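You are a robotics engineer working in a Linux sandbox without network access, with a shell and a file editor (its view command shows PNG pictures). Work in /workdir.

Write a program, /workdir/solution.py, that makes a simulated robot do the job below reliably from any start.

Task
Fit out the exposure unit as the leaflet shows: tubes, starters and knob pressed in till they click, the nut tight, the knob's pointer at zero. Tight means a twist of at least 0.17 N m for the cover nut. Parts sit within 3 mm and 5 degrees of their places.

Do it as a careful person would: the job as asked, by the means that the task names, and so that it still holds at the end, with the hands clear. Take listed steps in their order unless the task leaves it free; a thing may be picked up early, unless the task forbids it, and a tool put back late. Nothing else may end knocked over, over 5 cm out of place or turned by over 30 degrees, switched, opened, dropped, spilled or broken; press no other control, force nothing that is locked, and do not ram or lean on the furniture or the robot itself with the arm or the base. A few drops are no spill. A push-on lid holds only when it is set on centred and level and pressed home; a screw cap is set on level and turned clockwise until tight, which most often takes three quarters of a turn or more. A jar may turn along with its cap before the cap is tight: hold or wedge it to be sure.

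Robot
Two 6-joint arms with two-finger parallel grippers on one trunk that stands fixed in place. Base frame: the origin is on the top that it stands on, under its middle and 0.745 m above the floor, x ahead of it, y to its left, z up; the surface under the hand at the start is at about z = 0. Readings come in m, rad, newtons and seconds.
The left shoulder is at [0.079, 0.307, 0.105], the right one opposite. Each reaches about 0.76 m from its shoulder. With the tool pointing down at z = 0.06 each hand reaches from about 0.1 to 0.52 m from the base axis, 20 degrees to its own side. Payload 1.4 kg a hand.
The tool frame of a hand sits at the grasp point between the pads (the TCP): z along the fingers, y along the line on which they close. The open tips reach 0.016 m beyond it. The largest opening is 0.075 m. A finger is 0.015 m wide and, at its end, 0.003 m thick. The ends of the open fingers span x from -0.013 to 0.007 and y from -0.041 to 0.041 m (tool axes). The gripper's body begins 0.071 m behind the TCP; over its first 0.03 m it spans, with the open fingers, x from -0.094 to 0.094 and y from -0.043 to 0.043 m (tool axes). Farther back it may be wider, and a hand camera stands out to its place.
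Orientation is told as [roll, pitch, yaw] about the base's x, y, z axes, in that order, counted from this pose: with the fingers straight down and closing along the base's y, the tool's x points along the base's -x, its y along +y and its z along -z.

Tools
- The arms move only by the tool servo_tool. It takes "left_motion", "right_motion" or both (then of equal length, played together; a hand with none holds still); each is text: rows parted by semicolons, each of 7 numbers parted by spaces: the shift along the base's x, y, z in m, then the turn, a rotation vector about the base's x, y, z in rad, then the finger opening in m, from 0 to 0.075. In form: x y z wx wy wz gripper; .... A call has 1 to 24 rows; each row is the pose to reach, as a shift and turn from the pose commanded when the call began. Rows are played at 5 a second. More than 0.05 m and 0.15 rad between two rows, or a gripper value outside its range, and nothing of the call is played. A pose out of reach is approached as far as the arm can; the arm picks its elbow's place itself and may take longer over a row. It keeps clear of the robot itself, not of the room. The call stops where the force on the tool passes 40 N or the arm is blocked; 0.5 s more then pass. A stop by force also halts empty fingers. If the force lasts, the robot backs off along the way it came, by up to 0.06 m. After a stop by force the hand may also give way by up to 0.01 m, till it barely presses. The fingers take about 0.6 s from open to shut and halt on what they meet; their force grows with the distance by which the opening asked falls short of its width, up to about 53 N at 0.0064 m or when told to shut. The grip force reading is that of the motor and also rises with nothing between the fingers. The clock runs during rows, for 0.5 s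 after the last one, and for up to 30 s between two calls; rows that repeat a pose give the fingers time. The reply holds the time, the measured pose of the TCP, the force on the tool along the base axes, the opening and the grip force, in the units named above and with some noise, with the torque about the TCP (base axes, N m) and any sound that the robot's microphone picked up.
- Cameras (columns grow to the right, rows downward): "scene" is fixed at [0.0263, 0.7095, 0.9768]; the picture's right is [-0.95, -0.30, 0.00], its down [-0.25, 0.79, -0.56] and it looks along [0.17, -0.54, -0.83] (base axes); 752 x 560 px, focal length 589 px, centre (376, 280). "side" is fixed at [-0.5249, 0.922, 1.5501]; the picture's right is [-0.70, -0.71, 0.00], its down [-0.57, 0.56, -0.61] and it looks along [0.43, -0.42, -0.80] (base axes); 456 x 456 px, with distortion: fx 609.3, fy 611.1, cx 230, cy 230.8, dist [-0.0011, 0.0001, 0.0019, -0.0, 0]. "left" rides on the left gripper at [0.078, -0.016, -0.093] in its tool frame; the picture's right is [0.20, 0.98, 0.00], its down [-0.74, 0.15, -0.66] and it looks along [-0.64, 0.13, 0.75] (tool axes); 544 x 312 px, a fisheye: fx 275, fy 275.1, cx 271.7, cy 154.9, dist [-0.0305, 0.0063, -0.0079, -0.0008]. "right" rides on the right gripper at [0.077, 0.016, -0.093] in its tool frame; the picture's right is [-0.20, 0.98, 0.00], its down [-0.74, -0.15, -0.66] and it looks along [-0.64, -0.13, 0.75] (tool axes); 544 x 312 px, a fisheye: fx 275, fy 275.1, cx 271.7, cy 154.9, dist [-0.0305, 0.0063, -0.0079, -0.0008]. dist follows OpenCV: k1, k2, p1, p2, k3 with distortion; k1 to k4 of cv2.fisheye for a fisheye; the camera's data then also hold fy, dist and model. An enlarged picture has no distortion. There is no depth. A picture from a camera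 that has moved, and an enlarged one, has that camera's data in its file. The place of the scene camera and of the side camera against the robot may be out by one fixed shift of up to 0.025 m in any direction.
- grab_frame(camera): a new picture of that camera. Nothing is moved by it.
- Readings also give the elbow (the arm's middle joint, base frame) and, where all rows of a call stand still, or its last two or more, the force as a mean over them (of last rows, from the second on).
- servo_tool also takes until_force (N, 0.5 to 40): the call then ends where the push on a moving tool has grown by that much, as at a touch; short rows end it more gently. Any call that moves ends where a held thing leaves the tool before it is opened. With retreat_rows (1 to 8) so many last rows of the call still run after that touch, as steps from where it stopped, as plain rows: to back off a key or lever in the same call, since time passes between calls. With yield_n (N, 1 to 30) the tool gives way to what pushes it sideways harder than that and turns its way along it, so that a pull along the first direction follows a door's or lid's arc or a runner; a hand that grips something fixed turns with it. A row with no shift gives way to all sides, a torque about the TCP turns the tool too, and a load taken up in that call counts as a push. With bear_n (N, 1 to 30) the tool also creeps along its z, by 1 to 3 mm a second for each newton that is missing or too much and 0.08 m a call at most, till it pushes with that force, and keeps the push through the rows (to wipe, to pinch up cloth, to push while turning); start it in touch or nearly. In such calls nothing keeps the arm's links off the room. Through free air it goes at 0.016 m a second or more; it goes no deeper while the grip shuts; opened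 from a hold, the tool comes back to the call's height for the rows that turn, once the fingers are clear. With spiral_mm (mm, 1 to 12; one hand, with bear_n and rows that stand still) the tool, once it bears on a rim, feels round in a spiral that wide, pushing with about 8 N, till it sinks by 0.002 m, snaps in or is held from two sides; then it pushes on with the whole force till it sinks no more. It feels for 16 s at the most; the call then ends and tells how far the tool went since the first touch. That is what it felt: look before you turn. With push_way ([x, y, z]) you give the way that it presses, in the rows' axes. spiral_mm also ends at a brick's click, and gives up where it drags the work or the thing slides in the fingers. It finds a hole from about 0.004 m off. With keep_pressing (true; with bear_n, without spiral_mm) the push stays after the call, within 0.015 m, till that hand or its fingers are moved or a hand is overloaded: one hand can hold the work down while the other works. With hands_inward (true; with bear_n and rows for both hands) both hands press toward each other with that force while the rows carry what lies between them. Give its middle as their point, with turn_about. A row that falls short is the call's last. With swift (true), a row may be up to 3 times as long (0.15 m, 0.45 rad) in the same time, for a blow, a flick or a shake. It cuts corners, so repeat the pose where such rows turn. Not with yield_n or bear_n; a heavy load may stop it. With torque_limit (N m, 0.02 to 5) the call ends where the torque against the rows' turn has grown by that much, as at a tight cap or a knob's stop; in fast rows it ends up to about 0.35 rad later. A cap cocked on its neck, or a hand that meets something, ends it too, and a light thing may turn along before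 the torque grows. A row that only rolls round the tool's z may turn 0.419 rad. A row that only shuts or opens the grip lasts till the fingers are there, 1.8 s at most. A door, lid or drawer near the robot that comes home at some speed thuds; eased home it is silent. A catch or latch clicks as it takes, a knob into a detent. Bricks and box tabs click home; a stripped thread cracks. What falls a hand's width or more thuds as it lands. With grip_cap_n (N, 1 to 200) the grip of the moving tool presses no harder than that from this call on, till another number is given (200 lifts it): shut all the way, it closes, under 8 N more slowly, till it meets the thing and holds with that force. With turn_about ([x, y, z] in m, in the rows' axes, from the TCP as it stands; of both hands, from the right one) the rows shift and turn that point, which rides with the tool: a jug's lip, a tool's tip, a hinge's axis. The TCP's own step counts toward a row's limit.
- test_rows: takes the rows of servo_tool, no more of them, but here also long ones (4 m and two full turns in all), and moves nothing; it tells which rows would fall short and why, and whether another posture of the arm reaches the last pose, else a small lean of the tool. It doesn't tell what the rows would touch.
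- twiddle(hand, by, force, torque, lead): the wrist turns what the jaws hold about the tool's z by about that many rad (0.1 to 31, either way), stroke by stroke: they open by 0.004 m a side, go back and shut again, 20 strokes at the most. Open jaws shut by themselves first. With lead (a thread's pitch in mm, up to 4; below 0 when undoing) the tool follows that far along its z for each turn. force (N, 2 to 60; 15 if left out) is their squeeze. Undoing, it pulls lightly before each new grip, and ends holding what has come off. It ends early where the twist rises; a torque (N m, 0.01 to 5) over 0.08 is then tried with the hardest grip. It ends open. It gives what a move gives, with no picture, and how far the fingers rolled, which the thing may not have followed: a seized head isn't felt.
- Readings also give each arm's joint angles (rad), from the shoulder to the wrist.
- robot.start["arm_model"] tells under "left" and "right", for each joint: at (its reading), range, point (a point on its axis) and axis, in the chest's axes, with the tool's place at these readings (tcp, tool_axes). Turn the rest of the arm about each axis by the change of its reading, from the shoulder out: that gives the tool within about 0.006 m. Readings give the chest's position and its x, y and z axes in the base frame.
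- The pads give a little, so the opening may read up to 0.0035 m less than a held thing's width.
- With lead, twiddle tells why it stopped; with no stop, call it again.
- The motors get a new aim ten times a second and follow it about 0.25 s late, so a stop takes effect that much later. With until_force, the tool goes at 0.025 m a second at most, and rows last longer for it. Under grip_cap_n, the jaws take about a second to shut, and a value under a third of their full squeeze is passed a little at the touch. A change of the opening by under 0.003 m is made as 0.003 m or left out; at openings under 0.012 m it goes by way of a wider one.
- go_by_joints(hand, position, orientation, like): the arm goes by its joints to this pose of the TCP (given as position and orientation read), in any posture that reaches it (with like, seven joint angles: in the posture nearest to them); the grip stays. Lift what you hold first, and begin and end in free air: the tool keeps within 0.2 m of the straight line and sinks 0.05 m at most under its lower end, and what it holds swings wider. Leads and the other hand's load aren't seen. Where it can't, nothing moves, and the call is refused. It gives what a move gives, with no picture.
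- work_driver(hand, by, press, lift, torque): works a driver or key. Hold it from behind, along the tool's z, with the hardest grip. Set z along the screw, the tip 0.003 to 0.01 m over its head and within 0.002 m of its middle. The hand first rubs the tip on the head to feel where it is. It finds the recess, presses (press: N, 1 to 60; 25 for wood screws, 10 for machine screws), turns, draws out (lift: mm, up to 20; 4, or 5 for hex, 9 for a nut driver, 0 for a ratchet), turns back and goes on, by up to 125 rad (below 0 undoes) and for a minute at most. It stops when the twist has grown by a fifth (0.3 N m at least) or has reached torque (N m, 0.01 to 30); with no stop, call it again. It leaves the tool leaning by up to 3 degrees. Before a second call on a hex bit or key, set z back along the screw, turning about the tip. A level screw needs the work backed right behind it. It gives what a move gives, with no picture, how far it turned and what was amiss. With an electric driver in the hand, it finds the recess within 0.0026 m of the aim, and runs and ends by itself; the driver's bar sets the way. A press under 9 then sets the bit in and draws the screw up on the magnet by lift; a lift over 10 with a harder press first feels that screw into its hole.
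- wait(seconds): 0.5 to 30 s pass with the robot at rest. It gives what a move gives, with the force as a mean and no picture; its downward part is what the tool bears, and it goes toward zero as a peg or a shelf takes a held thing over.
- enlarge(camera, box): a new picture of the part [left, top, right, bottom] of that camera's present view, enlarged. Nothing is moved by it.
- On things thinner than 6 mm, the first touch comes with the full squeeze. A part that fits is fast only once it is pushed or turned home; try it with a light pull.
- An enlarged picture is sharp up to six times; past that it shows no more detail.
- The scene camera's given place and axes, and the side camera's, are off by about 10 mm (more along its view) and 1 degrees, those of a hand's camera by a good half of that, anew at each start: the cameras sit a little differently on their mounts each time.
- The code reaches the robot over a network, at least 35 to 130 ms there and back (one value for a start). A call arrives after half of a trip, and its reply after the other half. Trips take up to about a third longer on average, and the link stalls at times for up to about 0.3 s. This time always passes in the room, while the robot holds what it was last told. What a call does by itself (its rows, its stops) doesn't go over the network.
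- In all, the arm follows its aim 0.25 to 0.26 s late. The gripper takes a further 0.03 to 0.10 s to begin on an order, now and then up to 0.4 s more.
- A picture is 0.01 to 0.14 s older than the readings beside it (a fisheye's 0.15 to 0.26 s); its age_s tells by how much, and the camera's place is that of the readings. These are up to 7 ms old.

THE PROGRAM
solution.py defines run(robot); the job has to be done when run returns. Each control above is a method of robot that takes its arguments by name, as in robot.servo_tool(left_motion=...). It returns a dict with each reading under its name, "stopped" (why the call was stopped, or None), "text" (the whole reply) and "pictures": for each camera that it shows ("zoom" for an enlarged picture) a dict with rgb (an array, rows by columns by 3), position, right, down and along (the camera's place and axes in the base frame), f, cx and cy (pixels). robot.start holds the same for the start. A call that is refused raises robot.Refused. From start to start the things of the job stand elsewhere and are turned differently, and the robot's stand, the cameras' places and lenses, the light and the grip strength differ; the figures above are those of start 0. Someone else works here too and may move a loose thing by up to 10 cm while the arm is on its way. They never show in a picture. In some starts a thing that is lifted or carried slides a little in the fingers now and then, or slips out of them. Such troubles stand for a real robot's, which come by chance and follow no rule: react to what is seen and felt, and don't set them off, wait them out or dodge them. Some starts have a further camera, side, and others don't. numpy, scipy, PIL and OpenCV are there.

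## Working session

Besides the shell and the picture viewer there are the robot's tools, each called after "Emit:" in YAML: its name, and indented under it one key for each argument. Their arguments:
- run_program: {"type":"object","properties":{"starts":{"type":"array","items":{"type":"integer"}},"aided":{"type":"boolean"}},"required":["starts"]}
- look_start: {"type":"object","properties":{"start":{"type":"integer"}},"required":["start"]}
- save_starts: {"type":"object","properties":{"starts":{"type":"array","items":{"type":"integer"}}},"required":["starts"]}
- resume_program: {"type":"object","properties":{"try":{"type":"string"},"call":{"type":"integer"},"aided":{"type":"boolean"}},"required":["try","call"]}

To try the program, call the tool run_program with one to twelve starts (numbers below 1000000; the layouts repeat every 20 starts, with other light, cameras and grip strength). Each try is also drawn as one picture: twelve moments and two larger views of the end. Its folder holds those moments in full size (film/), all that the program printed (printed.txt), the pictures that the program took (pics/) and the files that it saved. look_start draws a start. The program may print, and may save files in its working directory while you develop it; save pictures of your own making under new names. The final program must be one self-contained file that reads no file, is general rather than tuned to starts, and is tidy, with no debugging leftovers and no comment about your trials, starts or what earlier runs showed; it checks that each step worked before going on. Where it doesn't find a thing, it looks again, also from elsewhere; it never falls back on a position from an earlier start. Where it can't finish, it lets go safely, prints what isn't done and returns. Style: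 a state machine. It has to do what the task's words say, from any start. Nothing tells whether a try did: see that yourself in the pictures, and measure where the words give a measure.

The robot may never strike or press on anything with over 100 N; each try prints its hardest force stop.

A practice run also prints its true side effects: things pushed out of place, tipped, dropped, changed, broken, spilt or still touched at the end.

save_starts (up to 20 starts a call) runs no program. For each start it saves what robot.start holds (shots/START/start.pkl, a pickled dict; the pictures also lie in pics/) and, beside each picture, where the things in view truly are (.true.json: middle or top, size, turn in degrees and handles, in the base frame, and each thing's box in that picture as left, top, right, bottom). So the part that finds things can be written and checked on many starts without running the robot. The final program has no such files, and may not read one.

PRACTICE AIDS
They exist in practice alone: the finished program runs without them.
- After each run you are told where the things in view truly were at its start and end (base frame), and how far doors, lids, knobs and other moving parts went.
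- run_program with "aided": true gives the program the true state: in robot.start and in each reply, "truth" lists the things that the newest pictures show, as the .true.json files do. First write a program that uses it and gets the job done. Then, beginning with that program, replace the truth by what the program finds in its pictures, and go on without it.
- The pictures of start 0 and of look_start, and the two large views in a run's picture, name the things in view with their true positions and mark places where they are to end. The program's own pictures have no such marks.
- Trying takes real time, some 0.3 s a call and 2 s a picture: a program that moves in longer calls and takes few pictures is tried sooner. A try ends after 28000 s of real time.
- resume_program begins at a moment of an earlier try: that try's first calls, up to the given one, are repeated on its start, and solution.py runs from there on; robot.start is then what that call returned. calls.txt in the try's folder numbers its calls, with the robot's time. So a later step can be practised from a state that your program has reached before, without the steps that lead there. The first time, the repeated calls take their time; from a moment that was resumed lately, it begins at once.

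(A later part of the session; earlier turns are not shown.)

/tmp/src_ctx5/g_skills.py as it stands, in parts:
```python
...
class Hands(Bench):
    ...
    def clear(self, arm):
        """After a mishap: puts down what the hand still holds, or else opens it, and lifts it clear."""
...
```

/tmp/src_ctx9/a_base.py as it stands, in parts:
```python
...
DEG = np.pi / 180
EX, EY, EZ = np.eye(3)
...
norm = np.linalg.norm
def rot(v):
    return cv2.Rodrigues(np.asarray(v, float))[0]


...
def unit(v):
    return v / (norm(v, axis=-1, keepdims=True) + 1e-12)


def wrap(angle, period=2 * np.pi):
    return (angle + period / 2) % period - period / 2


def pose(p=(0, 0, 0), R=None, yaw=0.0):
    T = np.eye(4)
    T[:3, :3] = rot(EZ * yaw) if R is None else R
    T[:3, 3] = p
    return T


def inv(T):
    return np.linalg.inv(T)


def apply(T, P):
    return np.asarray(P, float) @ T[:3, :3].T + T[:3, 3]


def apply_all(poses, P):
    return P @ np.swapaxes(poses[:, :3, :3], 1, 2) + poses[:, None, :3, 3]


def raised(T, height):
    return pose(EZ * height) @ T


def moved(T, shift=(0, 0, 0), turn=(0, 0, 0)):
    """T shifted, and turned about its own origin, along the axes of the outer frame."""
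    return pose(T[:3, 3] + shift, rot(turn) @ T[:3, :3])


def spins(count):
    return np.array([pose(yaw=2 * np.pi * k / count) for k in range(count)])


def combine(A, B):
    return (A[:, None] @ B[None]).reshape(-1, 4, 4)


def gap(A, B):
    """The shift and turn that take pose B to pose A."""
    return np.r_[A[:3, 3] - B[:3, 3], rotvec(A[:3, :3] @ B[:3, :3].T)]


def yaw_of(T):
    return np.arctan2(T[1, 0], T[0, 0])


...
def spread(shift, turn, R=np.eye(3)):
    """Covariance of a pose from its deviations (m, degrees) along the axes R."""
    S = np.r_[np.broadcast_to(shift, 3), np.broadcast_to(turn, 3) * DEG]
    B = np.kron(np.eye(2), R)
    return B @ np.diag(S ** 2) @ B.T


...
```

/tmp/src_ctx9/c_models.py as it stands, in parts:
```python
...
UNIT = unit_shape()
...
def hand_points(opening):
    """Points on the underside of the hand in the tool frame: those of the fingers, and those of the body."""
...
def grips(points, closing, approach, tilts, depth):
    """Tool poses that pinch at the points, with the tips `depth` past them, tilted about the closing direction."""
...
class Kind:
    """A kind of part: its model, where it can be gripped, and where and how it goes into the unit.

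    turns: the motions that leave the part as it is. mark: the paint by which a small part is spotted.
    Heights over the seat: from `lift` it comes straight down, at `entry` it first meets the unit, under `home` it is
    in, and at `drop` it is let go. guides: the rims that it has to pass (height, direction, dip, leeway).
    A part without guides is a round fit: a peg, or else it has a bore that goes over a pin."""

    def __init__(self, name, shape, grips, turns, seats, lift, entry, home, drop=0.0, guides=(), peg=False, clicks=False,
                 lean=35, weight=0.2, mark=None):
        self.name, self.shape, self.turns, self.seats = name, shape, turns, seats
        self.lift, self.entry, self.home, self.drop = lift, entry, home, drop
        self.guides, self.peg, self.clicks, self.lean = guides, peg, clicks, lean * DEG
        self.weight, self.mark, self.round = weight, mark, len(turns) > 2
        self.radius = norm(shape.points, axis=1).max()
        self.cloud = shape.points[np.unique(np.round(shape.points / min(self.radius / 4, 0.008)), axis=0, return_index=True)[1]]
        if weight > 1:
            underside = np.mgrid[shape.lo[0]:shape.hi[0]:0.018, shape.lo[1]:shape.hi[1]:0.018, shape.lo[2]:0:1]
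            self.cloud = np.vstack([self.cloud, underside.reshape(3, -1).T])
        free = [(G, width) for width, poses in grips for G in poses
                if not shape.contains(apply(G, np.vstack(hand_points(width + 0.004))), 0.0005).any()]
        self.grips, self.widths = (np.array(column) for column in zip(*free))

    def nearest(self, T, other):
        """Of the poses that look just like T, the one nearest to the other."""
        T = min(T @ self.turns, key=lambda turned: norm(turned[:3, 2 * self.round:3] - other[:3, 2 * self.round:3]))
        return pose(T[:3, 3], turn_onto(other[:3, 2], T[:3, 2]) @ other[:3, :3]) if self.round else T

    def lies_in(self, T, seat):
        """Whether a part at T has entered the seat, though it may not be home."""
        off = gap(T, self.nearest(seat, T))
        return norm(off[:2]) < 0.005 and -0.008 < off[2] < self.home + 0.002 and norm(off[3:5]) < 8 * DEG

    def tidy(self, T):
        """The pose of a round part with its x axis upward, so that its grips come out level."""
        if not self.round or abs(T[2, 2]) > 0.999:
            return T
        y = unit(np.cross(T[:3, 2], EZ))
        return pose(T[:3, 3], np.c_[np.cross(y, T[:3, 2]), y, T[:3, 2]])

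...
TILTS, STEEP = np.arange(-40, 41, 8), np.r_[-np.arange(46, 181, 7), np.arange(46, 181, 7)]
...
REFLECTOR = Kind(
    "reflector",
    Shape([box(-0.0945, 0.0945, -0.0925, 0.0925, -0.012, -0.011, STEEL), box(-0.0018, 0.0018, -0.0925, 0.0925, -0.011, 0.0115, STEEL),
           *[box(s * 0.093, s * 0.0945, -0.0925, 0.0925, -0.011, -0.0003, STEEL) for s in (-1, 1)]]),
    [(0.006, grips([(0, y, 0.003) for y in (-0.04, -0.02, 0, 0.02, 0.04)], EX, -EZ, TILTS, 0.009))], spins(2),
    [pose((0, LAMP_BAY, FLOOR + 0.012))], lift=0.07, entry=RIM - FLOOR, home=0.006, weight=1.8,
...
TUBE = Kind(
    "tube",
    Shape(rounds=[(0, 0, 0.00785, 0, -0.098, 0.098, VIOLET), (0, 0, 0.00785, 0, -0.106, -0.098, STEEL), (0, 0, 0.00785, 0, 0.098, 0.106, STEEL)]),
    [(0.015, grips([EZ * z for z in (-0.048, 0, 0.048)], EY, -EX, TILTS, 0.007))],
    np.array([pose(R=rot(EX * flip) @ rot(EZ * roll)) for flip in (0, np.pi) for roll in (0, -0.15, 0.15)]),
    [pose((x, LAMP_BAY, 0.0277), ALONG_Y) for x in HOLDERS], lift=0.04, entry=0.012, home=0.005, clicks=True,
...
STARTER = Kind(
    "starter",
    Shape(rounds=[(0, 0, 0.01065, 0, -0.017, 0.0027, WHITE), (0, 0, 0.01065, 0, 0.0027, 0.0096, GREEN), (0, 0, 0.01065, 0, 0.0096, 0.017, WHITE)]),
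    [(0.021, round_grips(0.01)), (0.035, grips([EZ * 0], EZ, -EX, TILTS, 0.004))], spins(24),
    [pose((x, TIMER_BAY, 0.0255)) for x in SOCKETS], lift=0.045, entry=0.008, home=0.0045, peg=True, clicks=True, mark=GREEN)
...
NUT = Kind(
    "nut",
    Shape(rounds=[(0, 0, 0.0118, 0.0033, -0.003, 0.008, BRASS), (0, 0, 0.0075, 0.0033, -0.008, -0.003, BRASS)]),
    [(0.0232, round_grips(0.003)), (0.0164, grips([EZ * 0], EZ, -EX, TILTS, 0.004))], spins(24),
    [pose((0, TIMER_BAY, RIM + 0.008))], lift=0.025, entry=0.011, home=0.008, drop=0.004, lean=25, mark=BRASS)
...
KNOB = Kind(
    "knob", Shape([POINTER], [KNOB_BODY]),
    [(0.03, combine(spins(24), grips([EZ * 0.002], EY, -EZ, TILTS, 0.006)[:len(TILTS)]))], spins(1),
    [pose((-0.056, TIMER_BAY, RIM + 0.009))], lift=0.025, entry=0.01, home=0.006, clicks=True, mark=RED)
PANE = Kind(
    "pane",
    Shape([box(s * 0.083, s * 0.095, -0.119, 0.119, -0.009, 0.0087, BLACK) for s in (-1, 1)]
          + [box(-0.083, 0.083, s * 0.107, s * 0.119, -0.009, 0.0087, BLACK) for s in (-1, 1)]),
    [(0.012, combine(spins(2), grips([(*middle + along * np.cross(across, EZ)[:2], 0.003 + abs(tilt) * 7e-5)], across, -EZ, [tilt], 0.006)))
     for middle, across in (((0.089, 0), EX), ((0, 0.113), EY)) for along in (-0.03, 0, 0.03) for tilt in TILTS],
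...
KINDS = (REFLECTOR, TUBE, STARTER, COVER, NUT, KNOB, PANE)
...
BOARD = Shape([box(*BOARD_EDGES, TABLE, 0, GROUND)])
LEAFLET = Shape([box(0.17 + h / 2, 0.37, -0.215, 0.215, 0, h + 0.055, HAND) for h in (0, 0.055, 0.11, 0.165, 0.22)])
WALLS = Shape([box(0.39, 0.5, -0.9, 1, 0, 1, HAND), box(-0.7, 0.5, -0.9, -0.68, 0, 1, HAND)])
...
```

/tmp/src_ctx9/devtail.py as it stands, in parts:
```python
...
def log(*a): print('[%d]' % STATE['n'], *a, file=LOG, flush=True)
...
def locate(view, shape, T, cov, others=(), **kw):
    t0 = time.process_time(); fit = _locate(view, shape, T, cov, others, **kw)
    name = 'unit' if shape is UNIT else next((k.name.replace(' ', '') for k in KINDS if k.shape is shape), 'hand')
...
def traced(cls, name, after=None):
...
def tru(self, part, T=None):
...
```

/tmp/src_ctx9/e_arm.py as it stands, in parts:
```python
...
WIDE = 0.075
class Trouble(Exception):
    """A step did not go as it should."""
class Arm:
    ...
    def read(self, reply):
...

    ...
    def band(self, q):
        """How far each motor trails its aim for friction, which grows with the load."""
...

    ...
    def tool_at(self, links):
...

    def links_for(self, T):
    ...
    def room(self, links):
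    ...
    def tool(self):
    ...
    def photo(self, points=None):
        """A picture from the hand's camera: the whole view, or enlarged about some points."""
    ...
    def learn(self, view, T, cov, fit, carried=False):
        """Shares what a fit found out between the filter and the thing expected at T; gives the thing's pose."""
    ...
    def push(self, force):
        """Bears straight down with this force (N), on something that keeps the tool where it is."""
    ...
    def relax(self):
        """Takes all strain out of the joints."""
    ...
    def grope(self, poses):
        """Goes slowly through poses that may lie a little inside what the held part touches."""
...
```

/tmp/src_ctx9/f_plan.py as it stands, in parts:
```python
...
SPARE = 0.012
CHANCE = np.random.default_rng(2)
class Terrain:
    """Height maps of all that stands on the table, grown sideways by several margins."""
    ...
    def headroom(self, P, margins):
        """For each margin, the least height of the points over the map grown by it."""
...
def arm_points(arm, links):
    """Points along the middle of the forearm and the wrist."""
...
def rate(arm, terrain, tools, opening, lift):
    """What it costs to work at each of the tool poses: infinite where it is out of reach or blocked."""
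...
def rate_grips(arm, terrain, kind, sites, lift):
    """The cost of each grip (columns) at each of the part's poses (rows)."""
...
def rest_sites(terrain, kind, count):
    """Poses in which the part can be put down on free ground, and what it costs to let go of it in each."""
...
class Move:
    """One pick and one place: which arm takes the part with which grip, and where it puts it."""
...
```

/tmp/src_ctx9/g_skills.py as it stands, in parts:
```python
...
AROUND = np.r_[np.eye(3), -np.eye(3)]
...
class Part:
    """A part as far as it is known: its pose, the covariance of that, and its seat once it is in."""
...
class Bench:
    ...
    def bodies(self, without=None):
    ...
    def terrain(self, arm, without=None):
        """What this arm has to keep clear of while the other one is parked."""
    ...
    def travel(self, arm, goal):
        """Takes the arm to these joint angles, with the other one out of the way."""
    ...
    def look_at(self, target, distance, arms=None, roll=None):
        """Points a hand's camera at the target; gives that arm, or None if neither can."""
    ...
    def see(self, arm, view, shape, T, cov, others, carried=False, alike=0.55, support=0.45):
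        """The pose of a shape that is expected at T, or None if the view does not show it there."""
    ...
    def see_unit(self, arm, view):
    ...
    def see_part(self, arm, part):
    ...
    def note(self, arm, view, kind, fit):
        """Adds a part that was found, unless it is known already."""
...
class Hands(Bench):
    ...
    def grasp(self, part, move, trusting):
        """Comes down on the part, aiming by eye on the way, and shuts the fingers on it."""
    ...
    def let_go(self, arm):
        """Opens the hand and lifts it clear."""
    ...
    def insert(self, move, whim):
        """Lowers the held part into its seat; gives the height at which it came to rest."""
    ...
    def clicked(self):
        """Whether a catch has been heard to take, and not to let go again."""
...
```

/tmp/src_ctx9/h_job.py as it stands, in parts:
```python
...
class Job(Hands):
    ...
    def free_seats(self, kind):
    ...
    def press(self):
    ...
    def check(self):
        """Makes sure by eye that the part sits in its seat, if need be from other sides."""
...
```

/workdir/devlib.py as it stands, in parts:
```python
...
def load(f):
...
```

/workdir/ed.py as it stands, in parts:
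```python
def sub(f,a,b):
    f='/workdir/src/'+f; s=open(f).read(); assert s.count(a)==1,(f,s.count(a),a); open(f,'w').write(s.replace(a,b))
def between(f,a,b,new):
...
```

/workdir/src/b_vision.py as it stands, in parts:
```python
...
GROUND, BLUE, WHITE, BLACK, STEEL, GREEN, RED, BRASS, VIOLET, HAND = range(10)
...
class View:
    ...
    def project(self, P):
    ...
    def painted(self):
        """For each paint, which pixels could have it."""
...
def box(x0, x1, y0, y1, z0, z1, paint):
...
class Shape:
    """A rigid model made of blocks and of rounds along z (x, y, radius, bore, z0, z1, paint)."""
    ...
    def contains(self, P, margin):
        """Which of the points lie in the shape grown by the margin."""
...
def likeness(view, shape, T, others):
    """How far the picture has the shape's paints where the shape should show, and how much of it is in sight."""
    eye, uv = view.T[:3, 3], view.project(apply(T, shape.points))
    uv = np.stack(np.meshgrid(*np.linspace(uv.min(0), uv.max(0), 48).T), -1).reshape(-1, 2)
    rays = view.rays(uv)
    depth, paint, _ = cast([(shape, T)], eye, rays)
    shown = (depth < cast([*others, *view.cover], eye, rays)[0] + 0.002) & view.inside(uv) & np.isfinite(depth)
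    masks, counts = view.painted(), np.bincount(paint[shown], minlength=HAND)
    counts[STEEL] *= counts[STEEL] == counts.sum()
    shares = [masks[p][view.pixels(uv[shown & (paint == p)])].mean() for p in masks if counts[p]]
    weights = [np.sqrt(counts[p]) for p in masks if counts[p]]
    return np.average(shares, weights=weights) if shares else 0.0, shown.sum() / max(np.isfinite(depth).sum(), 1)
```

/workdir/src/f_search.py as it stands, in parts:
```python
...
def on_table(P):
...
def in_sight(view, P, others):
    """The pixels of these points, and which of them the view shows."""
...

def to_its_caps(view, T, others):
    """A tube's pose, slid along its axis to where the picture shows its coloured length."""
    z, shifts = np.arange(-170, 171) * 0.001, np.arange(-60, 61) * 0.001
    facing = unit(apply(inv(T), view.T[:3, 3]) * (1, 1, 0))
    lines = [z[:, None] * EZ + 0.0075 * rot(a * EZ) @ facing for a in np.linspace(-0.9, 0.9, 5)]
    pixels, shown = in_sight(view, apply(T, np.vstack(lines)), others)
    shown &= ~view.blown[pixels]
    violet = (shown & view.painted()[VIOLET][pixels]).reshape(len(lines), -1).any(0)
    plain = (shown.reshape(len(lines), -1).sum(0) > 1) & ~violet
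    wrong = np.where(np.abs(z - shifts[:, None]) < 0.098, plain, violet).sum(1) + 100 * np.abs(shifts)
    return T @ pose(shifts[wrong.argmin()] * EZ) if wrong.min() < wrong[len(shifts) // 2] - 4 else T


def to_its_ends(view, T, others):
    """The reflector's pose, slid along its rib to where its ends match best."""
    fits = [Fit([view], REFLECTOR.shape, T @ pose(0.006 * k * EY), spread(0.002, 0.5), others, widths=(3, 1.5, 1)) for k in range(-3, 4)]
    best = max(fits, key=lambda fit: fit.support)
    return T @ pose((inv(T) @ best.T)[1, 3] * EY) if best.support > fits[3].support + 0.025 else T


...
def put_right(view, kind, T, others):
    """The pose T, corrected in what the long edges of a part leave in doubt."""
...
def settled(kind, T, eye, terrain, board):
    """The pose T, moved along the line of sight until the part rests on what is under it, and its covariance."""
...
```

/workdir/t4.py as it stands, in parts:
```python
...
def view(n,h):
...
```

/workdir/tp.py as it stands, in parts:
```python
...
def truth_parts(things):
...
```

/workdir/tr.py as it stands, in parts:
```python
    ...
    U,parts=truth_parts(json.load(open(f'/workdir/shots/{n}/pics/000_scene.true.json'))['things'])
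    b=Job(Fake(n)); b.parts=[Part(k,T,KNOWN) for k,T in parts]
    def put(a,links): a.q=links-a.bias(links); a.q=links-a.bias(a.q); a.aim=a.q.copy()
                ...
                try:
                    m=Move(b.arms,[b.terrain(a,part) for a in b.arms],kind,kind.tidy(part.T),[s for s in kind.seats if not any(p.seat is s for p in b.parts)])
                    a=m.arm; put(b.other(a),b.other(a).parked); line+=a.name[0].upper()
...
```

```bash
cd /workdir && rm -rf /tmp/src_ctx10 && cp -r src /tmp/src_ctx10 && cat > /tmp/e1.py <<'EOF'
import sys; sys.path.insert(0,'/workdir')
from ed import *
# 1
between('f_search.py','def to_its_caps','def to_its_ends','''def to_its_caps(view, T, others):
    """A tube's pose, slid along its axis to where the picture shows its coloured length."""
    z, shifts = np.arange(-210, 211) * 0.001, np.arange(-100, 101) * 0.001
    facing = unit(apply(inv(T), view.T[:3, 3]) * (1, 1, 0))
    lines = [z[:, None] * EZ + 0.0075 * rot(a * EZ) @ facing for a in np.linspace(-1.05, 1.05, 7)]
    pixels, shown = in_sight(view, apply(T, np.vstack(lines)), others)
    shown &= ~view.blown[pixels] & (view.rgb[pixels][:, 1] > 45)
    usable, coloured = (mask.reshape(len(lines), -1).sum(0) for mask in (shown, shown & view.painted()[VIOLET][pixels]))
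    violet, plain = 2 * coloured > usable, (usable > 1) & (coloured == 0)
    wrong = np.where(np.abs(z - shifts[:, None]) < 0.098, plain, violet).sum(1) + 50 * np.abs(shifts)
    return T @ pose(shifts[wrong.argmin()] * EZ) if wrong.min() < wrong[len(shifts) // 2] - 2.5 else T


''')
# 3
sub('b_vision.py','''    eye, uv = view.T[:3, 3], view.project(apply(T, shape.points))
    uv = np.stack''','''    eye, uv = view.T[:3, 3], np.clip(view.project(apply(T, shape.points)), -view.size, 2 * view.size)
    uv = np.stack''')
# 4
sub('c_models.py','''    turns: the motions''','''    grips: families of tool poses, each with the width between the pads and a cost for holding badly.
    turns: the motions''')
sub('c_models.py','''        free = [(G, width) for width, poses in grips for G in poses''','''        free = [(G, width, cost) for width, cost, poses in grips for G in poses''')
sub('c_models.py','''        self.grips, self.widths = (np.array(column) for column in zip(*free))
''','''        self.grips, self.widths, self.costs = (np.array(column) for column in zip(*free))
''')
sub('c_models.py','''[(0.006, grips([(0, y, 0.003) for y in (-0.04, -0.02, 0, 0.02, 0.04)], EX, -EZ, TILTS, 0.009))], spins(2),''',
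 '''[(0.006, 12 * abs(y), grips([(0, y, 0.003)], EX, -EZ, TILTS, 0.009)) for y in (-0.04, -0.02, 0, 0.02, 0.04)], spins(2),''')
EOF
python3 - <<'EOF'
exec(open('/workdir/devlib.py').read())
for k in KINDS:
    oc=12*norm(k.grips[:,:3,3]*(1,1,k is TUBE),axis=1)*(k.radius>0.05)
    print(k.name,len(k.grips),np.round(np.unique(np.round(oc,2)),2))
EOF
head -20 devlib.py; grep -n "cannot reach" -B8 runs/015_start48/log.txt | cut -c1-250 | head -40
```

```text
reflector 106 [0.   0.01 0.02 0.03 0.04 0.05 0.19 0.2  0.21 0.22 0.23 0.24 0.25 0.26 0.27 0.28 0.29 0.43 0.44 0.45 0.46 0.47 0.48 0.49 0.5  0.51 0.52 0.53]
tube 64 [0.11 0.51 0.53 0.54 0.56 0.57 0.59 0.6  0.61 0.63 0.64 0.65]
starter 124 [0.]
timer cover 42 [0.39 0.4  0.41 0.43 0.44 0.46 0.47 0.49 0.5  0.51 0.53 0.54 0.56 0.57 0.58 0.6  0.62 0.63 0.64 0.66 0.67]
nut 124 [0.]
knob 264 [0.]
pane 240 [1.07 1.1  1.11 1.12 1.13 1.14 1.15 1.36 1.39 1.4  1.41 1.42]
import sys, json, pickle, glob, os, time
for _f in sorted(glob.glob('/workdir/src/[a-z]_*.py')):
    exec(compile(open(_f).read(),_f,'exec'))
from PIL import Image
np.set_printoptions(precision=4,suppress=True,linewidth=170)
def load(f):
    f=f.replace('.png','')
    j=json.load(open(f+'.json')); j['rgb']=np.array(Image.open(f+'.png').convert('RGB')); return View(j)
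def overlay(view, bodies, scale=1, spacing=3, others=()):
    im=cv2.resize(view.rgb,None,fx=scale,fy=scale,interpolation=cv2.INTER_CUBIC)
    for k,(sh,T) in enumerate(bodies):
        o=Outline(view,sh,T,[b for i,b in enumerate(bodies) if i!=k]+list(others),spacing)
        for (u,v),s in zip((view.project(apply(T,o.P))+0.5)*scale-0.5,o.signed):
            cv2.circle(im,(int(round(u)),int(round(v))),0 if scale<2 else 1,(255,0,255) if s else (255,255,0),-1)
    return im
def sheet(ims,out,cols=2,labels=None):
    h=max(i.shape[0] for i in ims);w=max(i.shape[1] for i in ims)
    M=np.zeros((h*((len(ims)+cols-1)//cols),w*cols,3),np.uint8)
    for k,i in enumerate(ims):
        i=np.ascontiguousarray(i)
60-[74]   fit f0074_018_unit sup 0.85 n 120 moved (0.2 1.7 0.6)(0.1 -0.1 0.2) pri (1.6 1.5 2.0) post (0.3 0.4 0.3)
61-[75]   fit f0075_019_unit sup 0.83 n 31 moved (0.1 -0.3 -0.1)(-0.1 0.1 0.1) pri (0.3 0.4 0.3) post (0.2 0.3 0.2)
62-[75]   fit f0075_020_reflector sup 0.75 n 443 moved (-0.0 -0.7 -0.2)(-0.2 0.1 0.1) pri (0.7 1.0 1.4) post (0.2 0.4 0.2)
63-[75]   HOLD (2.0 2.1 73.4)(0.6 -0.3 -0.1) grip (0.0 1.0 -0.1)(0.3 -0.1 -0.1) truth-est (-0.0 -0.1 -0.4) yaw -90.0 tilt 1
64-[76]   slide right (-4.3 -2.0 -14.5)(-0.6 4.2 0.2) left (2.4 -4.4 -5.0)(-1.2 -0.1 -0.7) F [-4.7 -4.5 -3.1]
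65-[77]   fit f0077_021_unit sup 0.85 n 43 moved (1.1 -0.0 0.2)(-0.1 -0.1 -0.0) pri (1.0 0.8 0.7) post (0.2 0.2 0.3)
66-[77]   fit f0077_022_reflector sup 0.75 n 443 moved (0.0 -0.6 -0.1)(-0.1 -0.0 -0.1) pri (0.7 1.0 1.4) post (0.2 0.4 0.1)
67-[77]   HOLD (-6.8 4.5 64.3)(1.3 4.1 0.6) grip (-0.0 0.9 -0.2)(0.2 0.0 0.1) truth-est (-0.2 -0.5 -0.3) yaw -89.0 tilt 4
68:[77] TROUBLE Trouble('the right arm cannot reach there')
```

```bash
cd /workdir && python3 - <<'EOF'
s=open('/tmp/e1.py').read()
s=s[:s.index("sub('c_models.py','''[(0.006, grips")]
s+=r"""
sub('c_models.py','''        self.grips, self.widths, self.costs = (np.array(column) for column in zip(*free))
''','''        self.grips, self.widths, costs = (np.array(column) for column in zip(*free))
        self.costs = costs + 12 * norm(self.grips[:, :3, 3] * (1, 1, self.round), axis=1) * (self.radius > 0.05)
''')
f='/workdir/src/c_models.py'; t=open(f).read()
import re
t,n=re.subn(r'\((0\.0\d+), (grips\(|round_grips\(|combine\()',r'(\1, 0, \2',t); print(n); open(f,'w').write(t)
sub('c_models.py','''[(0.015, 0, grips([EZ * z for z in (-0.048, 0, 0.048)], EY, -EX, TILTS, 0.007))],''',
 '''[(0.015, cost, grips([EZ * z for z in (-0.048, 0, 0.048)], EY, -EX, TILTS, depth)) for depth, cost in ((0.007, 0), (0.004, 1))],''')
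# 7
sub('c_models.py','''STAND = Shape([box(0.02, 0.1, y - 0.1, y + 0.1, 0, 0.022, HAND) for y in (-0.3, 0.3)],
              [(0, 0, 0.065, 0, 0, 0.3, HAND), *[(0.06, y, 0.055, 0, 0, 0.16, HAND) for y in (-0.3, 0.3)]])''',
'''FEET = [box(0.02, 0.1, y - 0.1, y + 0.1, 0, 0.022, HAND) for y in (-0.3, 0.3)]
STAND = Shape(FEET, [(0, 0, 0.065, 0, 0, 0.3, HAND), *[(0.06, y, 0.055, 0, 0, 0.16, HAND) for y in (-0.3, 0.3)]])
KEEP_OUT = Shape(FEET, [(0, 0, 0.075, 0, 0, 0.3, HAND),
                        *[(0.06, y, r, 0, 0, top, HAND) for y in (-0.3, 0.3) for r, top in ((0.09, 0.12), (0.075, 0.17))]])''')
between('g_skills.py','    def terrain(self','    def travel(','''    def terrain(self, arm=None, without=None):
        \"\"\"What stands on the table; for an arm also the robot itself, with the other arm parked.\"\"\"
        fixed = [(shape, self.board) for shape in (BOARD, LEAFLET, WALLS)]
        pieces = [apply(T, P) for shape, T in fixed + self.bodies(without) for P in shape.pieces]
        if arm:
            other = self.other(arm)
            hand = apply(other.tool_at(other.parked), hand_points(WIDE)[1])[:, None] + 0.035 * AROUND
            limbs = arm_points(other, other.parked)[:, None] + 0.062 * AROUND
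            parked = apply(inv(other.base), np.vstack([hand, limbs]).reshape(-1, 3))
            pieces += [apply(arm.base, P) for P in (*KEEP_OUT.pieces, parked)]
        return Terrain(pieces)

''')
# 8, 9
between('f_plan.py','    def __init__(self, arms, terrains','        total = taking','''    def __init__(self, bench, part, seats, whim=0.0):
        \"\"\"Plans the first move of the cheapest way of the part to one of the seats; whim varies the grip.\"\"\"
        kind, arms, terrains = part.kind, bench.arms, [bench.terrain(arm, part) for arm in bench.arms]
        starts, goals = kind.tidy(part.T) @ kind.turns, raised(combine(np.array(seats), kind.turns), kind.drop)
        leaning = np.arccos(np.clip(-(goals[0] @ kind.grips)[:, 2, 2], -1, 1)) > kind.lean

        def costs(sites, lift):
            return np.stack([rate_grips(arm, terrain, kind, sites, lift) for arm, terrain in zip(arms, terrains)], 1)

        taking = costs(starts, 0.05) + kind.costs + whim * CHANCE.random((len(arms), len(kind.grips)))
        sites, putting = goals, costs(goals, kind.lift) + np.where(leaning, np.inf, 0)
        if kind.guides:
            putting = (putting + np.max([costs(tilted(goals, way), kind.lift) for way in (-1, 1)], 0).clip(0, 9)) / 2
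        if (taking.min(0) + putting.min(0)).min() > self.REGRASP + 1:
            rests, release = rest_sites(bench.terrain(without=part), kind, 150000 // len(kind.grips))
            release += 2 * norm(rests[:, :3, 3] - part.T[:3, 3], axis=1)
            cramped = [terrain.headroom(apply_all(rests, kind.cloud), [0.014])[0] < -0.001 for terrain in terrains]
            there = costs(rests, 0.05) + np.where(cramped, np.inf, 0).T[..., None]
            for _ in range(2):
                onward = (there + putting.min(0)).min((1, 2)) + release + self.REGRASP
                putting = np.vstack([putting[:len(goals)], there + onward[:, None, None]])
            sites = np.vstack([goals, rests])
''')
"""
open('/tmp/e1.py','w').write(s)
EOF
echo
```

```text
(no output)
```

```bash
cd /workdir && python3 - <<'EOF'
s=open('/tmp/e1.py').read()
a=s.index("        if kind.guides:\n            putting"); b=s.index("        if (taking.min(0) + putting.min(0))")
s=s[:a]+s[b:]
s+=r"""
sub('f_plan.py','''np.where(room > 0.05, 3 * np.exp(-np.abs(room) / 0.12) + 1.2 * (1 + tools[:, 2, 2]), np.inf)''',
 '''np.interp(room, (0.05, 0.1, 0.2, 0.4), (3.5, 1.4, 0.55, 0), left=np.inf) + 1.2 * (1 + tools[:, 2, 2])''')
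between('g_skills.py','        for height, axes, dip, leeway in kind.guides:','        return poses\n','''        for height, axes, dip, leeway in kind.guides:
            options = []
            for side in np.outer((1, -1), axes * np.where(apply(arm.tool, arm.grip[:3, 3]) > arm.tool[:3, 3], 1, -1)):
                tilt = np.cross(EZ, side * dip / extent)
                steps = [(height + dip * axes.sum() + 0.003, -leeway, tilt), (height, -leeway, tilt), (height, leeway + 0.002, tilt),
                         (max(height - dip, kind.drop), leeway + 0.002, 0 * tilt)]
                options.append([moved(seat, z * EZ + shift * side, turn) for z, shift, turn in steps])
            poses += max(options, key=lambda option: min(arm.room(arm.links_for(option @ inv(arm.grip))).min(), 0.02))
''')
sub('h_job.py','''            terrains = [self.terrain(arm, part) for arm in self.arms]
            move = Move(self.arms, terrains, kind, kind.tidy(part.T), seats, min(self.setbacks.count(kind), 2))
''','''            move = Move(self, part, seats, min(self.setbacks.count(kind), 2))
''')
# 2, 10
between('g_skills.py','    def note(self','    def scan_for_large','''    def note(self, arm, view, kind, fit):
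        \"\"\"Adds a part that was found, unless it is known already.\"\"\"
        T, cov = settled(kind, put_right(view, kind, fit.T, self.bodies()), view.T[:3, 3], self.terrain(), self.board)
        taken = [kind.shape.contains(apply(inv(part.T), T[:3, 3]), 0.003) for part in self.parts if part.kind is kind]
        fresh = on_table(T[:3, 3]) and not any(taken)
        if fresh:
            self.parts.append(Part(kind, T, cov, arm))
        return fresh

''')
between('g_skills.py','class Part:','class Bench:','''class Part:
    \"\"\"A part as far as it is known: its pose, the covariance of that, the arm that tells so, and its seat once it is in.\"\"\"

    def __init__(self, kind, T, cov, witness):
        self.kind, self.T, self.cov, self.witness, self.seat = kind, T, cov, witness, None


''')
between('g_skills.py','    def see(self','    def see_fingers','''    def see(self, arm, view, shape, T, cov, others, carried=False, alike=0.55, support=0.45, deviations=np.inf):
        \"\"\"The pose of a shape that is expected at T, or None if the view does not show it within so many deviations.\"\"\"
        doubt = arm.doubt(T, cov, carried)
        fit = locate(view, shape, T, doubt, others)
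        shift = gap(fit.T, T)[:3]
        if fit.support < support or fit.points < 12 or shift @ inv(doubt[:3, :3]) @ shift > deviations ** 2:
            return None
        return arm.learn(view, T, cov, fit, carried) if likeness(view, shape, fit.T, others)[0] >= alike else None

''')
between('g_skills.py','    def see_part(self','    def see_held','''    def see_part(self, arm, part):
        kind, others = part.kind, self.bodies(part)
        view = arm.photo(apply(part.T, kind.shape.points * (1 + 0.012 / kind.radius)))
        cov = part.cov + spread((0.01, 0.01, 0.002), 2) * (part.witness is not arm)
        T = self.see(arm, view, kind.shape, part.T, cov, others, support=0.33, deviations=4.5)
        if T is not None:
            part.T, part.cov, part.witness = put_right(view, kind, T, others), spread((0.0015, 0.0015, 0.0007), (1, 1, 2)), arm
        return T is not None and part.T[:3, 0] @ T[:3, 0] > 0

    def sits(self, arm, part, seat):
        \"\"\"Whether the part is seen to sit in the seat, if need be from other sides.\"\"\"
        kind = part.kind
        for attempt in range(3):
            if attempt:
                self.look_at(seat[:3, 3], 0.2 + kind.radius / 2, [arm], roll=1.5 - attempt)
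            part.T, part.cov, part.witness = kind.nearest(seat, part.T), spread(0.003, 3), arm
            if self.see_unit(arm, arm.photo()) and self.see_part(arm, part):
                off = gap(part.T, kind.nearest(seat, part.T))
                if norm(off[:2]) < 0.003 and abs(off[2]) < 0.004 and norm(off[3:6 - (kind is KNOB)]) < 4 * DEG:
                    part.T = kind.nearest(seat, part.T)
                    return True
        return False

''')
sub('h_job.py','''        self.grasp(part, move, trusting=bool(self.lost) and norm(part.T[:3, 3] - self.lost.T[:3, 3]) < 0.008)
        if move.seat is not None and part.kind.clicks and part.kind.lies_in(part.T, move.seat):
            return self.press
        self.heard.clear()
''','''        found_again = self.lost and norm(part.T[:3, 3] - self.lost.T[:3, 3]) < 0.008
        self.grasp(part, move, trusting=found_again and part.witness is self.arm)
        self.heard.clear()
        if move.seat is not None and part.kind.clicks and part.kind.lies_in(part.T, move.seat):
            return self.press
''')
# 11
between('g_skills.py','    def clicked(self','    def turning_arc','''    def last_catch(self):
        \"\"\"What was last heard of a catch: "click" as it took, "pop" as it let go, or None.\"\"\"
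        return next((sound.replace("snap", "click") for sound in reversed(self.heard) if sound in ("snap", "click", "pop")), None)

    def press_home(self, arm):
        \"\"\"Presses the held part down until it clicks, and a little more.\"\"\"
        for force in (12, 18, 23, 28, 32):
            done = self.last_catch() == "click"
            arm.push(force)
            if done and force > 15:
                break
        arm.push(0)

    def holds_fast(self, arm):
        \"\"\"Whether the held part withstands a light pull.\"\"\"
        arm.relax()
        before = arm.tool
        arm.grope([raised(before, 0.01)])
        rise = arm.tool[2, 3] - before[2, 3]
        arm.relax()
        return rise < 0.004 and self.last_catch() != "pop"

''')
between('h_job.py','    def press(self','    def tighten','''    def press(self):
        self.press_home(self.arm)
        if self.last_catch() != "click" and not self.holds_fast(self.arm):
            raise Trouble(f"the {self.part.kind.name} did not click")
        return self.release

    def release(self):
        self.let_go(self.arm)
        if self.last_catch() == "pop":
            return self.choose
        return {NUT: self.tighten, KNOB: self.dial}.get(self.part.kind, self.check)

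''')
# 12
between('h_job.py','    def check(self','    def recover','''    def check(self):
        \"\"\"Makes sure by eye that the part sits in its seat.\"\"\"
        part, kind = self.part, self.part.kind
        seat = NUT.seats[0] if kind is NUT else self.move.seat
        if not self.sits(self.arm, part, seat):
            raise Trouble(f"the {kind.name} does not sit in its place")
        part.seat, self.lost = seat, None
        return self.inspect if len(kind.seats) > 1 and not self.free_seats(kind) else self.choose

    def inspect(self):
        \"\"\"Looks over the other parts of a set once the last one is in.\"\"\"
        kind = self.part.kind
        self.look_at(np.mean(kind.seats, 0)[:3, 3], 0.2 + kind.radius / 2, [self.arm])
        for part in [part for part in self.parts if part.kind is kind and part is not self.part]:
            if not self.sits(self.arm, part, part.seat):
                self.part, part.seat = part, None
                raise Trouble(f"a {kind.name} has left its place")
        return self.choose

''')
sub('h_job.py','''arm.width > 0.002 and not self.clicked():''','''arm.width > 0.002 and self.last_catch() != "click":''')
sub('g_skills.py','''            part.T, part.cov = arm.tool @ arm.grip, spread((0.003, 0.003, 0.002), 4)''','''            part.T, part.cov, part.witness = arm.tool @ arm.grip, spread((0.003, 0.003, 0.002), 4), arm''')
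# 5
sub('g_skills.py','''        sites, cost = combine(np.array([origin, *sites]), kind.turns), np.repeat([2 if kind.mark else -5, *cost], len(kind.turns))
        cost = cost + rate(arm, terrain, sites @ inv(arm.grip), arm.width + SPARE, 0.03)
''','''        back = np.inf if within_unit(origin) else 2 if kind.mark else -5
        sites, cost = combine(np.array([origin, *sites]), kind.turns), np.repeat([back, *cost], len(kind.turns))
        cost = cost + rate(arm, terrain, raised(sites, 0.004) @ inv(arm.grip), arm.width + SPARE, 0.03)
''')
sub('f_search.py','''def spots(view''','''def within_unit(T):
    return np.all(np.abs(T[:2, 3]) < UNIT.hi[:2])


def spots(view''')
sub('h_job.py','''if np.all(np.abs(part.T[:2, 3]) < UNIT.hi[:2])]''','''if within_unit(part.T)]''')
# 6
sub('e_arm.py','''        for part in np.split(np.arange(len(aims))''','''        aims = np.clip(aims + braces, self.linkage.low + 0.008, self.linkage.high - 0.008) - braces
        for part in np.split(np.arange(len(aims))''')
sub('e_arm.py','''was stopped: {reply['stopped']}")
''','''was stopped: {reply['stopped']}")
            if "out of reach" in reply["text"]:
                self.aim = self.q + np.clip(self.aim - self.q, -self.band(self.q), self.band(self.q))
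                raise Trouble(f"the {self.name} arm fell short")
''')
sub('a_base.py','''def wrap(angle, period=2 * np.pi):
    return (angle + period / 2) % period - period / 2


''','')
sub('devtail.py',"'release', 'check',","'release', 'check', 'inspect',")
sub('devtail.py',"spread((0.003, 0.003, 0.0007), (1, 1, 4))))","spread((0.003, 0.003, 0.0007), (1, 1, 4)), None))")
sub('devtail.py',"TWISTS = []","traced(Hands, 'holds_fast', lambda j, r, a: log('  FAST', r, a.force))\ntraced(Bench, 'sits', lambda j, r, a, p, s: log('  SITS', r, p.kind.name, tru(j, p)))\nTWISTS = []")
"""
open('/tmp/e1.py','w').write(s)
EOF
python3 /tmp/e1.py && grep -n "wrap(\|clicked" src/*.py; sed -i 's/Part(k,T,KNOWN)/Part(k,T,KNOWN,None)/; s/m=Move(b.arms,\[b.terrain(a,part) for a in b.arms\],kind,kind.tidy(part.T),/m=Move(b,part,/' tr.py && ./build.sh /dev/null && (time python3 tr.py 0 1 2 3 4 5 6 7 8 9 > /tmp/tr_a.txt & python3 tr.py 10 11 12 13 14 15 16 17 18 19 > /tmp/tr_b.txt; wait; cat /tmp/tr_a.txt /tmp/tr_b.txt)
```

```text
9
2147 solution.py
 0 | ref R15/3/21 | tub L18/3/8 L10/2/8 L12/2/8 L12/3/8 | sta R11/3/24R13/2/7 R12/2/8 R6/1/23R12/3/24R14/3/8 R11/2/24R11/2/7 | tim R12/3/8 | nut R14/3/14 | kno R13/2/15 | pan L21/3/14
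 1 | ref R16/2/21 | tub L18/3/8 L10/2/8 L12/2/8 L12/3/8 | sta R11/2/8R14/3/24R11/2/7 R6/1/24R18/2/24R13/2/4 R7/2/17R13/2/8 R5/1/30R9/2/25R13/2/7 | tim R12/3/8 | nut R12/3/14 | kno R13/2/14 | pan L21/3/21
 2 | ref L!!ot reach there | tub L12/2/8 L12/2/8 L15/2/8 L10/3/8 | sta R9/2/24L11/3/7 R13/2/24L16/2/4 R10/2/24R14/2/8 R6/1/23R12/2/7 | tim R12/3/8 | nut L14/2/14 | kno R13/2/15 | pan L14/3/14
 3 | ref L21/3/8 | tub L12/2/8 L12/2/8 L10/3/8 L10/3/8 | sta L11/3/14L13/2/24L11/3/7 L13/2/4 L11/2/8 R14/2/22L13/2/7 | tim L12/3/8 | nut R5/1/24R7/2/24L12/2/14 | kno R12/2/15 | pan L13/2/22
 4 | ref R8/2/14L21/3/14 | tub L12/2/8 L12/2/8 L15/2/8 L10/3/8 | sta L14/3/14L13/3/7 R6/1/24R18/3/24R14/2/4 R13/2/30L16/2/8 R7/1/30R11/2/7 | tim L13/3/16 | nut L12/3/14 | kno R7/2/24R11/2/15 | pan L9/2/-15
 5 | ref R8/2/22L18/3/14 | tub L12/2/8 L12/2/8 L10/3/8 L10/3/8 | sta L14/3/14L12/3/7 L11/2/24L13/3/4 R7/2/20L16/2/8 R13/2/24L13/2/7 | tim L12/3/8 | nut R10/2/24L13/3/14 | kno L11/2/15 | pan L12/2/22
 6 | ref R6/1/24L14/3/21 | tub L12/2/8 L12/2/8 L10/3/8 L11/3/8 | sta R7/2/22R14/2/23R13/2/4 R6/1/24L13/2/7 R8/2/23L13/2/8 R5/1/24R14/2/24L13/2/7 | tim L12/3/8 | nut L12/2/14 | kno L11/2/15 | pan L15/3/22
 7 | ref R12/2/21 | tub L10/2/8 L11/2/8 L12/2/8 L12/3/8 | sta R7/1/24R10/3/24R13/2/7 R7/2/24R13/3/4 R12/2/8 R8/2/24R11/2/7 | tim R12/3/8 | nut R12/3/14 | kno R11/2/15 | pan L15/3/22
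 8 | ref L!!ot reach there | tub L12/2/8 L12/2/8 L15/2/8 L10/3/8 | sta R6/1/24R17/2/24L16/2/4 R14/2/8 R12/2/7 R17/2/24R11/2/7 | tim R12/3/8 | nut L14/2/14 | kno R11/2/15 | pan L21/3/11
 9 | ref R12/2/21 | tub L10/2/8 L11/2/8 L12/2/8 L12/3/8 | sta R8/3/24R11/2/14R12/3/7 R6/1/23R11/2/24R13/2/4 R13/2/8 R8/2/24R12/2/7 | tim R12/3/8 | nut R14/2/14 | kno R11/2/15 | pan L16/3/22
10 | ref R12/3/20 | tub L10/2/8 L11/2/8 L12/2/8 L12/3/8 | sta R18/3/14R12/3/7 R13/2/4 R13/2/8 R14/2/26R13/2/7 | tim R12/3/8 | nut R13/3/14 | kno R11/3/15 | pan L17/2/22
11 | ref R6/2/14L12/4/18 | tub L12/2/8 L12/2/8 L10/3/8 L10/3/8 | sta R10/2/14L12/3/7 R9/2/24L13/2/4 L11/2/8 R11/3/24L13/2/7 | tim L12/3/8 | nut L12/2/14 | kno R13/2/15 | pan L18/4/8
12 | ref R17/3/14 | tub L18/3/8 L10/2/8 L12/2/8 L12/3/8 | sta R11/2/24R12/3/7 R11/2/24R14/2/24R13/2/4 R14/2/8 R18/3/24R11/2/7 | tim R12/3/8 | nut R12/3/14 | kno L!!ot reach there | pan L17/2/22
13 | ref R18/3/14 | tub L18/3/8 L10/2/8 L12/2/8 L12/3/8 | sta R14/3/24R12/3/7 R9/2/24R12/3/8 R14/3/24R13/2/8 R11/3/24R12/2/7 | tim R12/3/8 | nut R13/3/14R12/2/14 | kno L!!ot reach there | pan L18/4/14
14 | ref R12/2/14 | tub L18/3/8 L10/2/8 L12/2/8 L12/3/8 | sta L18/3/19L12/3/7 R14/2/20R11/3/8 R6/1/14R13/2/8 R14/2/30R11/2/7 | tim R12/3/8 | nut R12/3/14 | kno R13/2/8R13/2/15 | pan L11/3/22
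15 | ref R6/1/24L14/3/14 | tub L12/2/8 L12/2/8 L10/3/8 L10/3/8 | sta L17/2/24L13/2/7 L13/2/4 L11/2/8 R!!as no free way | tim L12/3/8 | nut R5/1/14R12/2/22L12/2/14 | kno L11/2/15 | pan L10/2/-15
16 | ref R10/2/14L15/3/14 | tub L12/2/8 L12/2/8 L10/3/8 L10/3/8 | sta L18/2/24L12/3/7 L13/3/4 R11/2/22L13/2/8 R9/2/24L13/2/7 | tim L12/3/8 | nut L12/2/14 | kno R11/2/15 | pan L22/3/12
17 | ref L!!as no free way | tub L12/2/8 L12/2/8 L10/3/8 L10/3/8 | sta L17/3/8L12/3/7 L13/2/4 R7/2/19R9/2/24L13/2/8 R11/2/24L13/2/7 | tim L12/3/8 | nut L12/2/14 | kno R12/2/15 | pan L10/2/-15
18 | ref R12/3/18 | tub L18/3/8 L10/2/8 L12/2/8 L12/3/8 | sta R7/1/23R11/3/27R13/2/7 R11/3/24R13/3/4 R6/1/14R13/2/8 R8/2/24R12/2/7 | tim R12/3/8 | nut R9/3/14R12/2/14 | kno R9/2/14 | pan L19/3/-15
19 | ref R10/2/14L15/3/18 | tub L12/2/8 L12/2/8 L10/3/8 L10/3/8 | sta R7/2/23R7/1/24L12/3/7 L6/1/23L13/3/4 L11/2/8 R8/2/24L13/2/7 | tim L12/3/16 | nut R13/2/23L12/3/14 | kno R15/2/15 | pan L14/2/22
real	4m39.958s
user	4m33.286s
sys	0m1.690s
```

```bash
cd /workdir && cat > /tmp/t20.py <<'EOF'
exec(open('/workdir/tp.py').read().split("if __name__")[0])
for n,kind in ((2,REFLECTOR),(8,REFLECTOR),(17,REFLECTOR),(12,KNOB),(13,KNOB),(15,STARTER),(4,PANE),(18,PANE)):
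    U,parts=truth_parts(json.load(open(f'/workdir/shots/{n}/pics/000_scene.true.json'))['things'])
    print(n,kind.name,'U',U,[ (np.round(T[:3,3]+U,3),round(yaw_of(T)/DEG)) for k,T in parts if k is kind])
EOF
python3 /tmp/t20.py; python3 - <<'EOF'
import pickle,re,collections
out=pickle.load(open('/workdir/runs/017_start0/rows.pkl','rb'))
print(len(out)); c=collections.Counter()
for name,path,r,oq in out:
    m=re.findall(r'row \d+: ([^;]*);',r); c[tuple(sorted(set(m)))]+=1
print(c); print([o[2] for o in out if 'meet' in o[2]][0][:900])
EOF
ls /tmp/*.py
```

```text
2 reflector U [0.38  0.15  0.009] [(array([ 0.468, -0.276,  0.021]), 70)]
8 reflector U [0.38  0.15  0.009] [(array([ 0.467, -0.283,  0.021]), -18)]
17 reflector U [0.38  0.25  0.009] [(array([ 0.485, -0.187,  0.021]), -125)]
12 knob U [0.33  0.1   0.009] [(array([ 0.139, -0.323,  0.018]), 81)]
13 knob U [0.33  0.1   0.009] [(array([ 0.152, -0.275,  0.018]), 170)]
15 starter U [0.38  0.25  0.009] [(array([0.251, 0.036, 0.02 ]), 0), (array([ 0.295, -0.079,  0.027]), 0), (array([ 0.295, -0.133,  0.027]), 0), (array([ 0.284, -0.183,  0.02 ]), 0)]
4 pane U [0.38  0.15  0.009] [(array([0.462, 0.486, 0.018]), 0)]
18 pane U [0.33  0.1   0.009] [(array([0.412, 0.436, 0.018]), 0)]
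660
Counter({(): 393, ("the arm would meet the robot's body",): 178, ('the arm would meet the other arm',): 55, ('joint 6 at its end (1 is at the shoulder)',): 20, ('joint 4 at its end (1 is at the shoulder)',): 10, ('joint 4, 6 at its end (1 is at the shoulder)',): 4})
left hand would fall short: row 24 (row 24: the arm would meet the robot's body; short by 0.006 m and 0.017 rad; no clear posture reaches the last pose from here; it does with the tool turned by [-0.035, 0.244, 0.07] rad about the base axes)
/tmp/a.py
/tmp/b.py
/tmp/c.py
/tmp/d.py
/tmp/e.py
/tmp/e1.py
/tmp/f.py
/tmp/g.py
/tmp/h.py
/tmp/hook_tube.py
/tmp/inn.py
/tmp/plot.py
/tmp/pnp.py
/tmp/prof.py
/tmp/t1.py
/tmp/t2.py
/tmp/t20.py
/tmp/t3.py
/tmp/t48.py
/tmp/t51.py
/tmp/tp1.py
/tmp/tp2.py
/tmp/tp3.py
/tmp/tp4.py
/tmp/tr2.py
/tmp/trows.py
/tmp/trows2.py
/tmp/tshort.py
/tmp/v.py
/tmp/v2.py
/tmp/wb.py
```

```bash
cd /workdir && cat /tmp/trows.py; echo ------; cat /tmp/trows2.py; python3 /tmp/trows2.py 2>&1 | tail -40
```

```text
exec(open('/workdir/ck.py').read())
r=_R(); r.start=pickle.load(open('/workdir/shots/0/start.pkl','rb'))
job=Job(r); L,R=job.arms
for a in job.arms: a.terms[:]=0
out=pickle.load(open('/workdir/runs/017_start0/rows.pkl','rb'))
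from collections import Counter
S=[]
for name,path,text,oq in out:
    m=re.search(r'\(row (\d+): ([^;]*);',text)
    S.append((name,path,int(m.group(1))-1 if m else None,m.group(2) if m else text[:30],oq))
print(Counter((s[0],s[3]) for s in S))
fingers,body=hand_points(WIDE)
if __name__=='__main__':
  rows=[]
  for name,path,k,why,oq in S:
    a=L if name=='left' else R; o=job.other(a)
    if k is None or k<5: continue
    q=(path[k]+path[k-1])/2; T=a.tool_at(q); J=a.linkage.joints(q)[0]
    P=np.vstack([apply(T,fingers),apply(T,body)]); A=arm_points(a,q)
    if 'body' in why:
        dm=norm(P[:,:2],axis=1); ds=norm(P[:,:2]-(0.06,0.3*a.side),axis=1); do=norm(P[:,:2]-(0.06,-0.3*a.side),axis=1)
        rows.append((0,name[0],'mast hand %.0f (z %.0f) arm %.0f | own %.0f (z %.0f) arm %.0f| oth %.0f | minx %.0f'%(dm.min()*1e3,P[dm.argmin(),2]*1e3,norm(A[:,:2],axis=1).min()*1e3,ds.min()*1e3,P[ds.argmin(),2]*1e3,norm(A[5:,:2]-(0.06,0.3*a.side),axis=1).min()*1e3,do.min()*1e3,P[:,0].min()*1e3),(T[:3,3]*1e3).round(0),(J[4]*1e3).round(0),q.round(1)))
  for x in rows[::3]: print(*x[1:])
------
__name__='x'
exec(open('/tmp/trows.py').read())
def terr(a,oq,stand,grow):
    o=job.other(a); P=np.vstack([(apply(o.tool_at(oq),body)[:,None]+grow*AROUND).reshape(-1,3),(arm_points(o,oq)[:,None]+(0.045+grow/2)*AROUND).reshape(-1,3)])
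    return Terrain(stand.pieces+[P])
def st(m,lo,hi,top=0.12): return Shape([box(0.02, 0.1, y - 0.1, y + 0.1, 0, 0.022, HAND) for y in (-0.3, 0.3)],[(0, 0, m, 0, 0, 0.3, HAND), *[(0.06, y, r, 0, 0, z, HAND) for y in (-0.3, 0.3) for r,z in ((lo,top),(hi,0.17))]])
for label,stand,grow in [('now',STAND,0),('a',st(.07,.08,.07),0.02),('b',st(.075,.09,.075),0.035),('c',st(.075,.1,.08,.1),0.05)]:
    T={n:terr(a,[s[4] for s in S if s[0]==n][0],stand,grow) for n,a in (('left',L),('right',R))}
    res={}
    for name,path,k,why,oq in S:
        a=L if name=='left' else R
        if k is not None and (k<5 or 'joint' in why): continue
        q=path[-1] if k is None else (path[k]+path[k-1])/2; X=a.tool_at(q); t=T[name]
        c=min(t.clearance(apply(X,body)),t.clearance(apply(X,fingers)),t.clearance(arm_points(a,q))-0.026)
        res.setdefault(why[-10:],[]).append(c)
    print(label,{w:(len(c),[int((np.array(c)>x).sum()) for x in (0.0039,0.0079,0.0139,0.0239)]) for w,c in res.items()}, 'parked', [T[a.name].clearance(apply(a.tool_at(a.parked),body)) for a in (L,R)])
Counter({('right', 'every row is in reach'): 215, ('left', 'every row is in reach'): 178, ('right', "the arm would meet the robot's body"): 99, ('left', "the arm would meet the robot's body"): 79, ('left', 'the arm would meet the other arm'): 39, ('left', 'joint 6 at its end (1 is at the shoulder)'): 20, ('right', 'the arm would meet the other arm'): 16, ('left', 'joint 4 at its end (1 is at the shoulder)'): 10, ('left', 'joint 4, 6 at its end (1 is at the shoulder)'): 4})
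now {'s in reach': (393, [185, 159, 139, 92]), "bot's body": (178, [62, 38, 17, 5]), ' other arm': (55, [7, 5, 2, 0])} parked [np.float64(0.05), np.float64(0.05)]
a {'s in reach': (393, [134, 112, 89, 57]), "bot's body": (178, [5, 2, 1, 0]), ' other arm': (55, [1, 0, 0, 0])} parked [np.float64(0.04896395485264937), np.float64(0.048963954852649344)]
b {'s in reach': (393, [113, 96, 72, 44]), "bot's body": (178, [1, 0, 0, 0]), ' other arm': (55, [1, 0, 0, 0])} parked [np.float64(0.04896395485264937), np.float64(0.048963954852649344)]
c {'s in reach': (393, [100, 81, 62, 42]), "bot's body": (178, [0, 0, 0, 0]), ' other arm': (55, [1, 0, 0, 0])} parked [np.float64(0.04896395485264937), np.float64(0.048963954852649344)]
```

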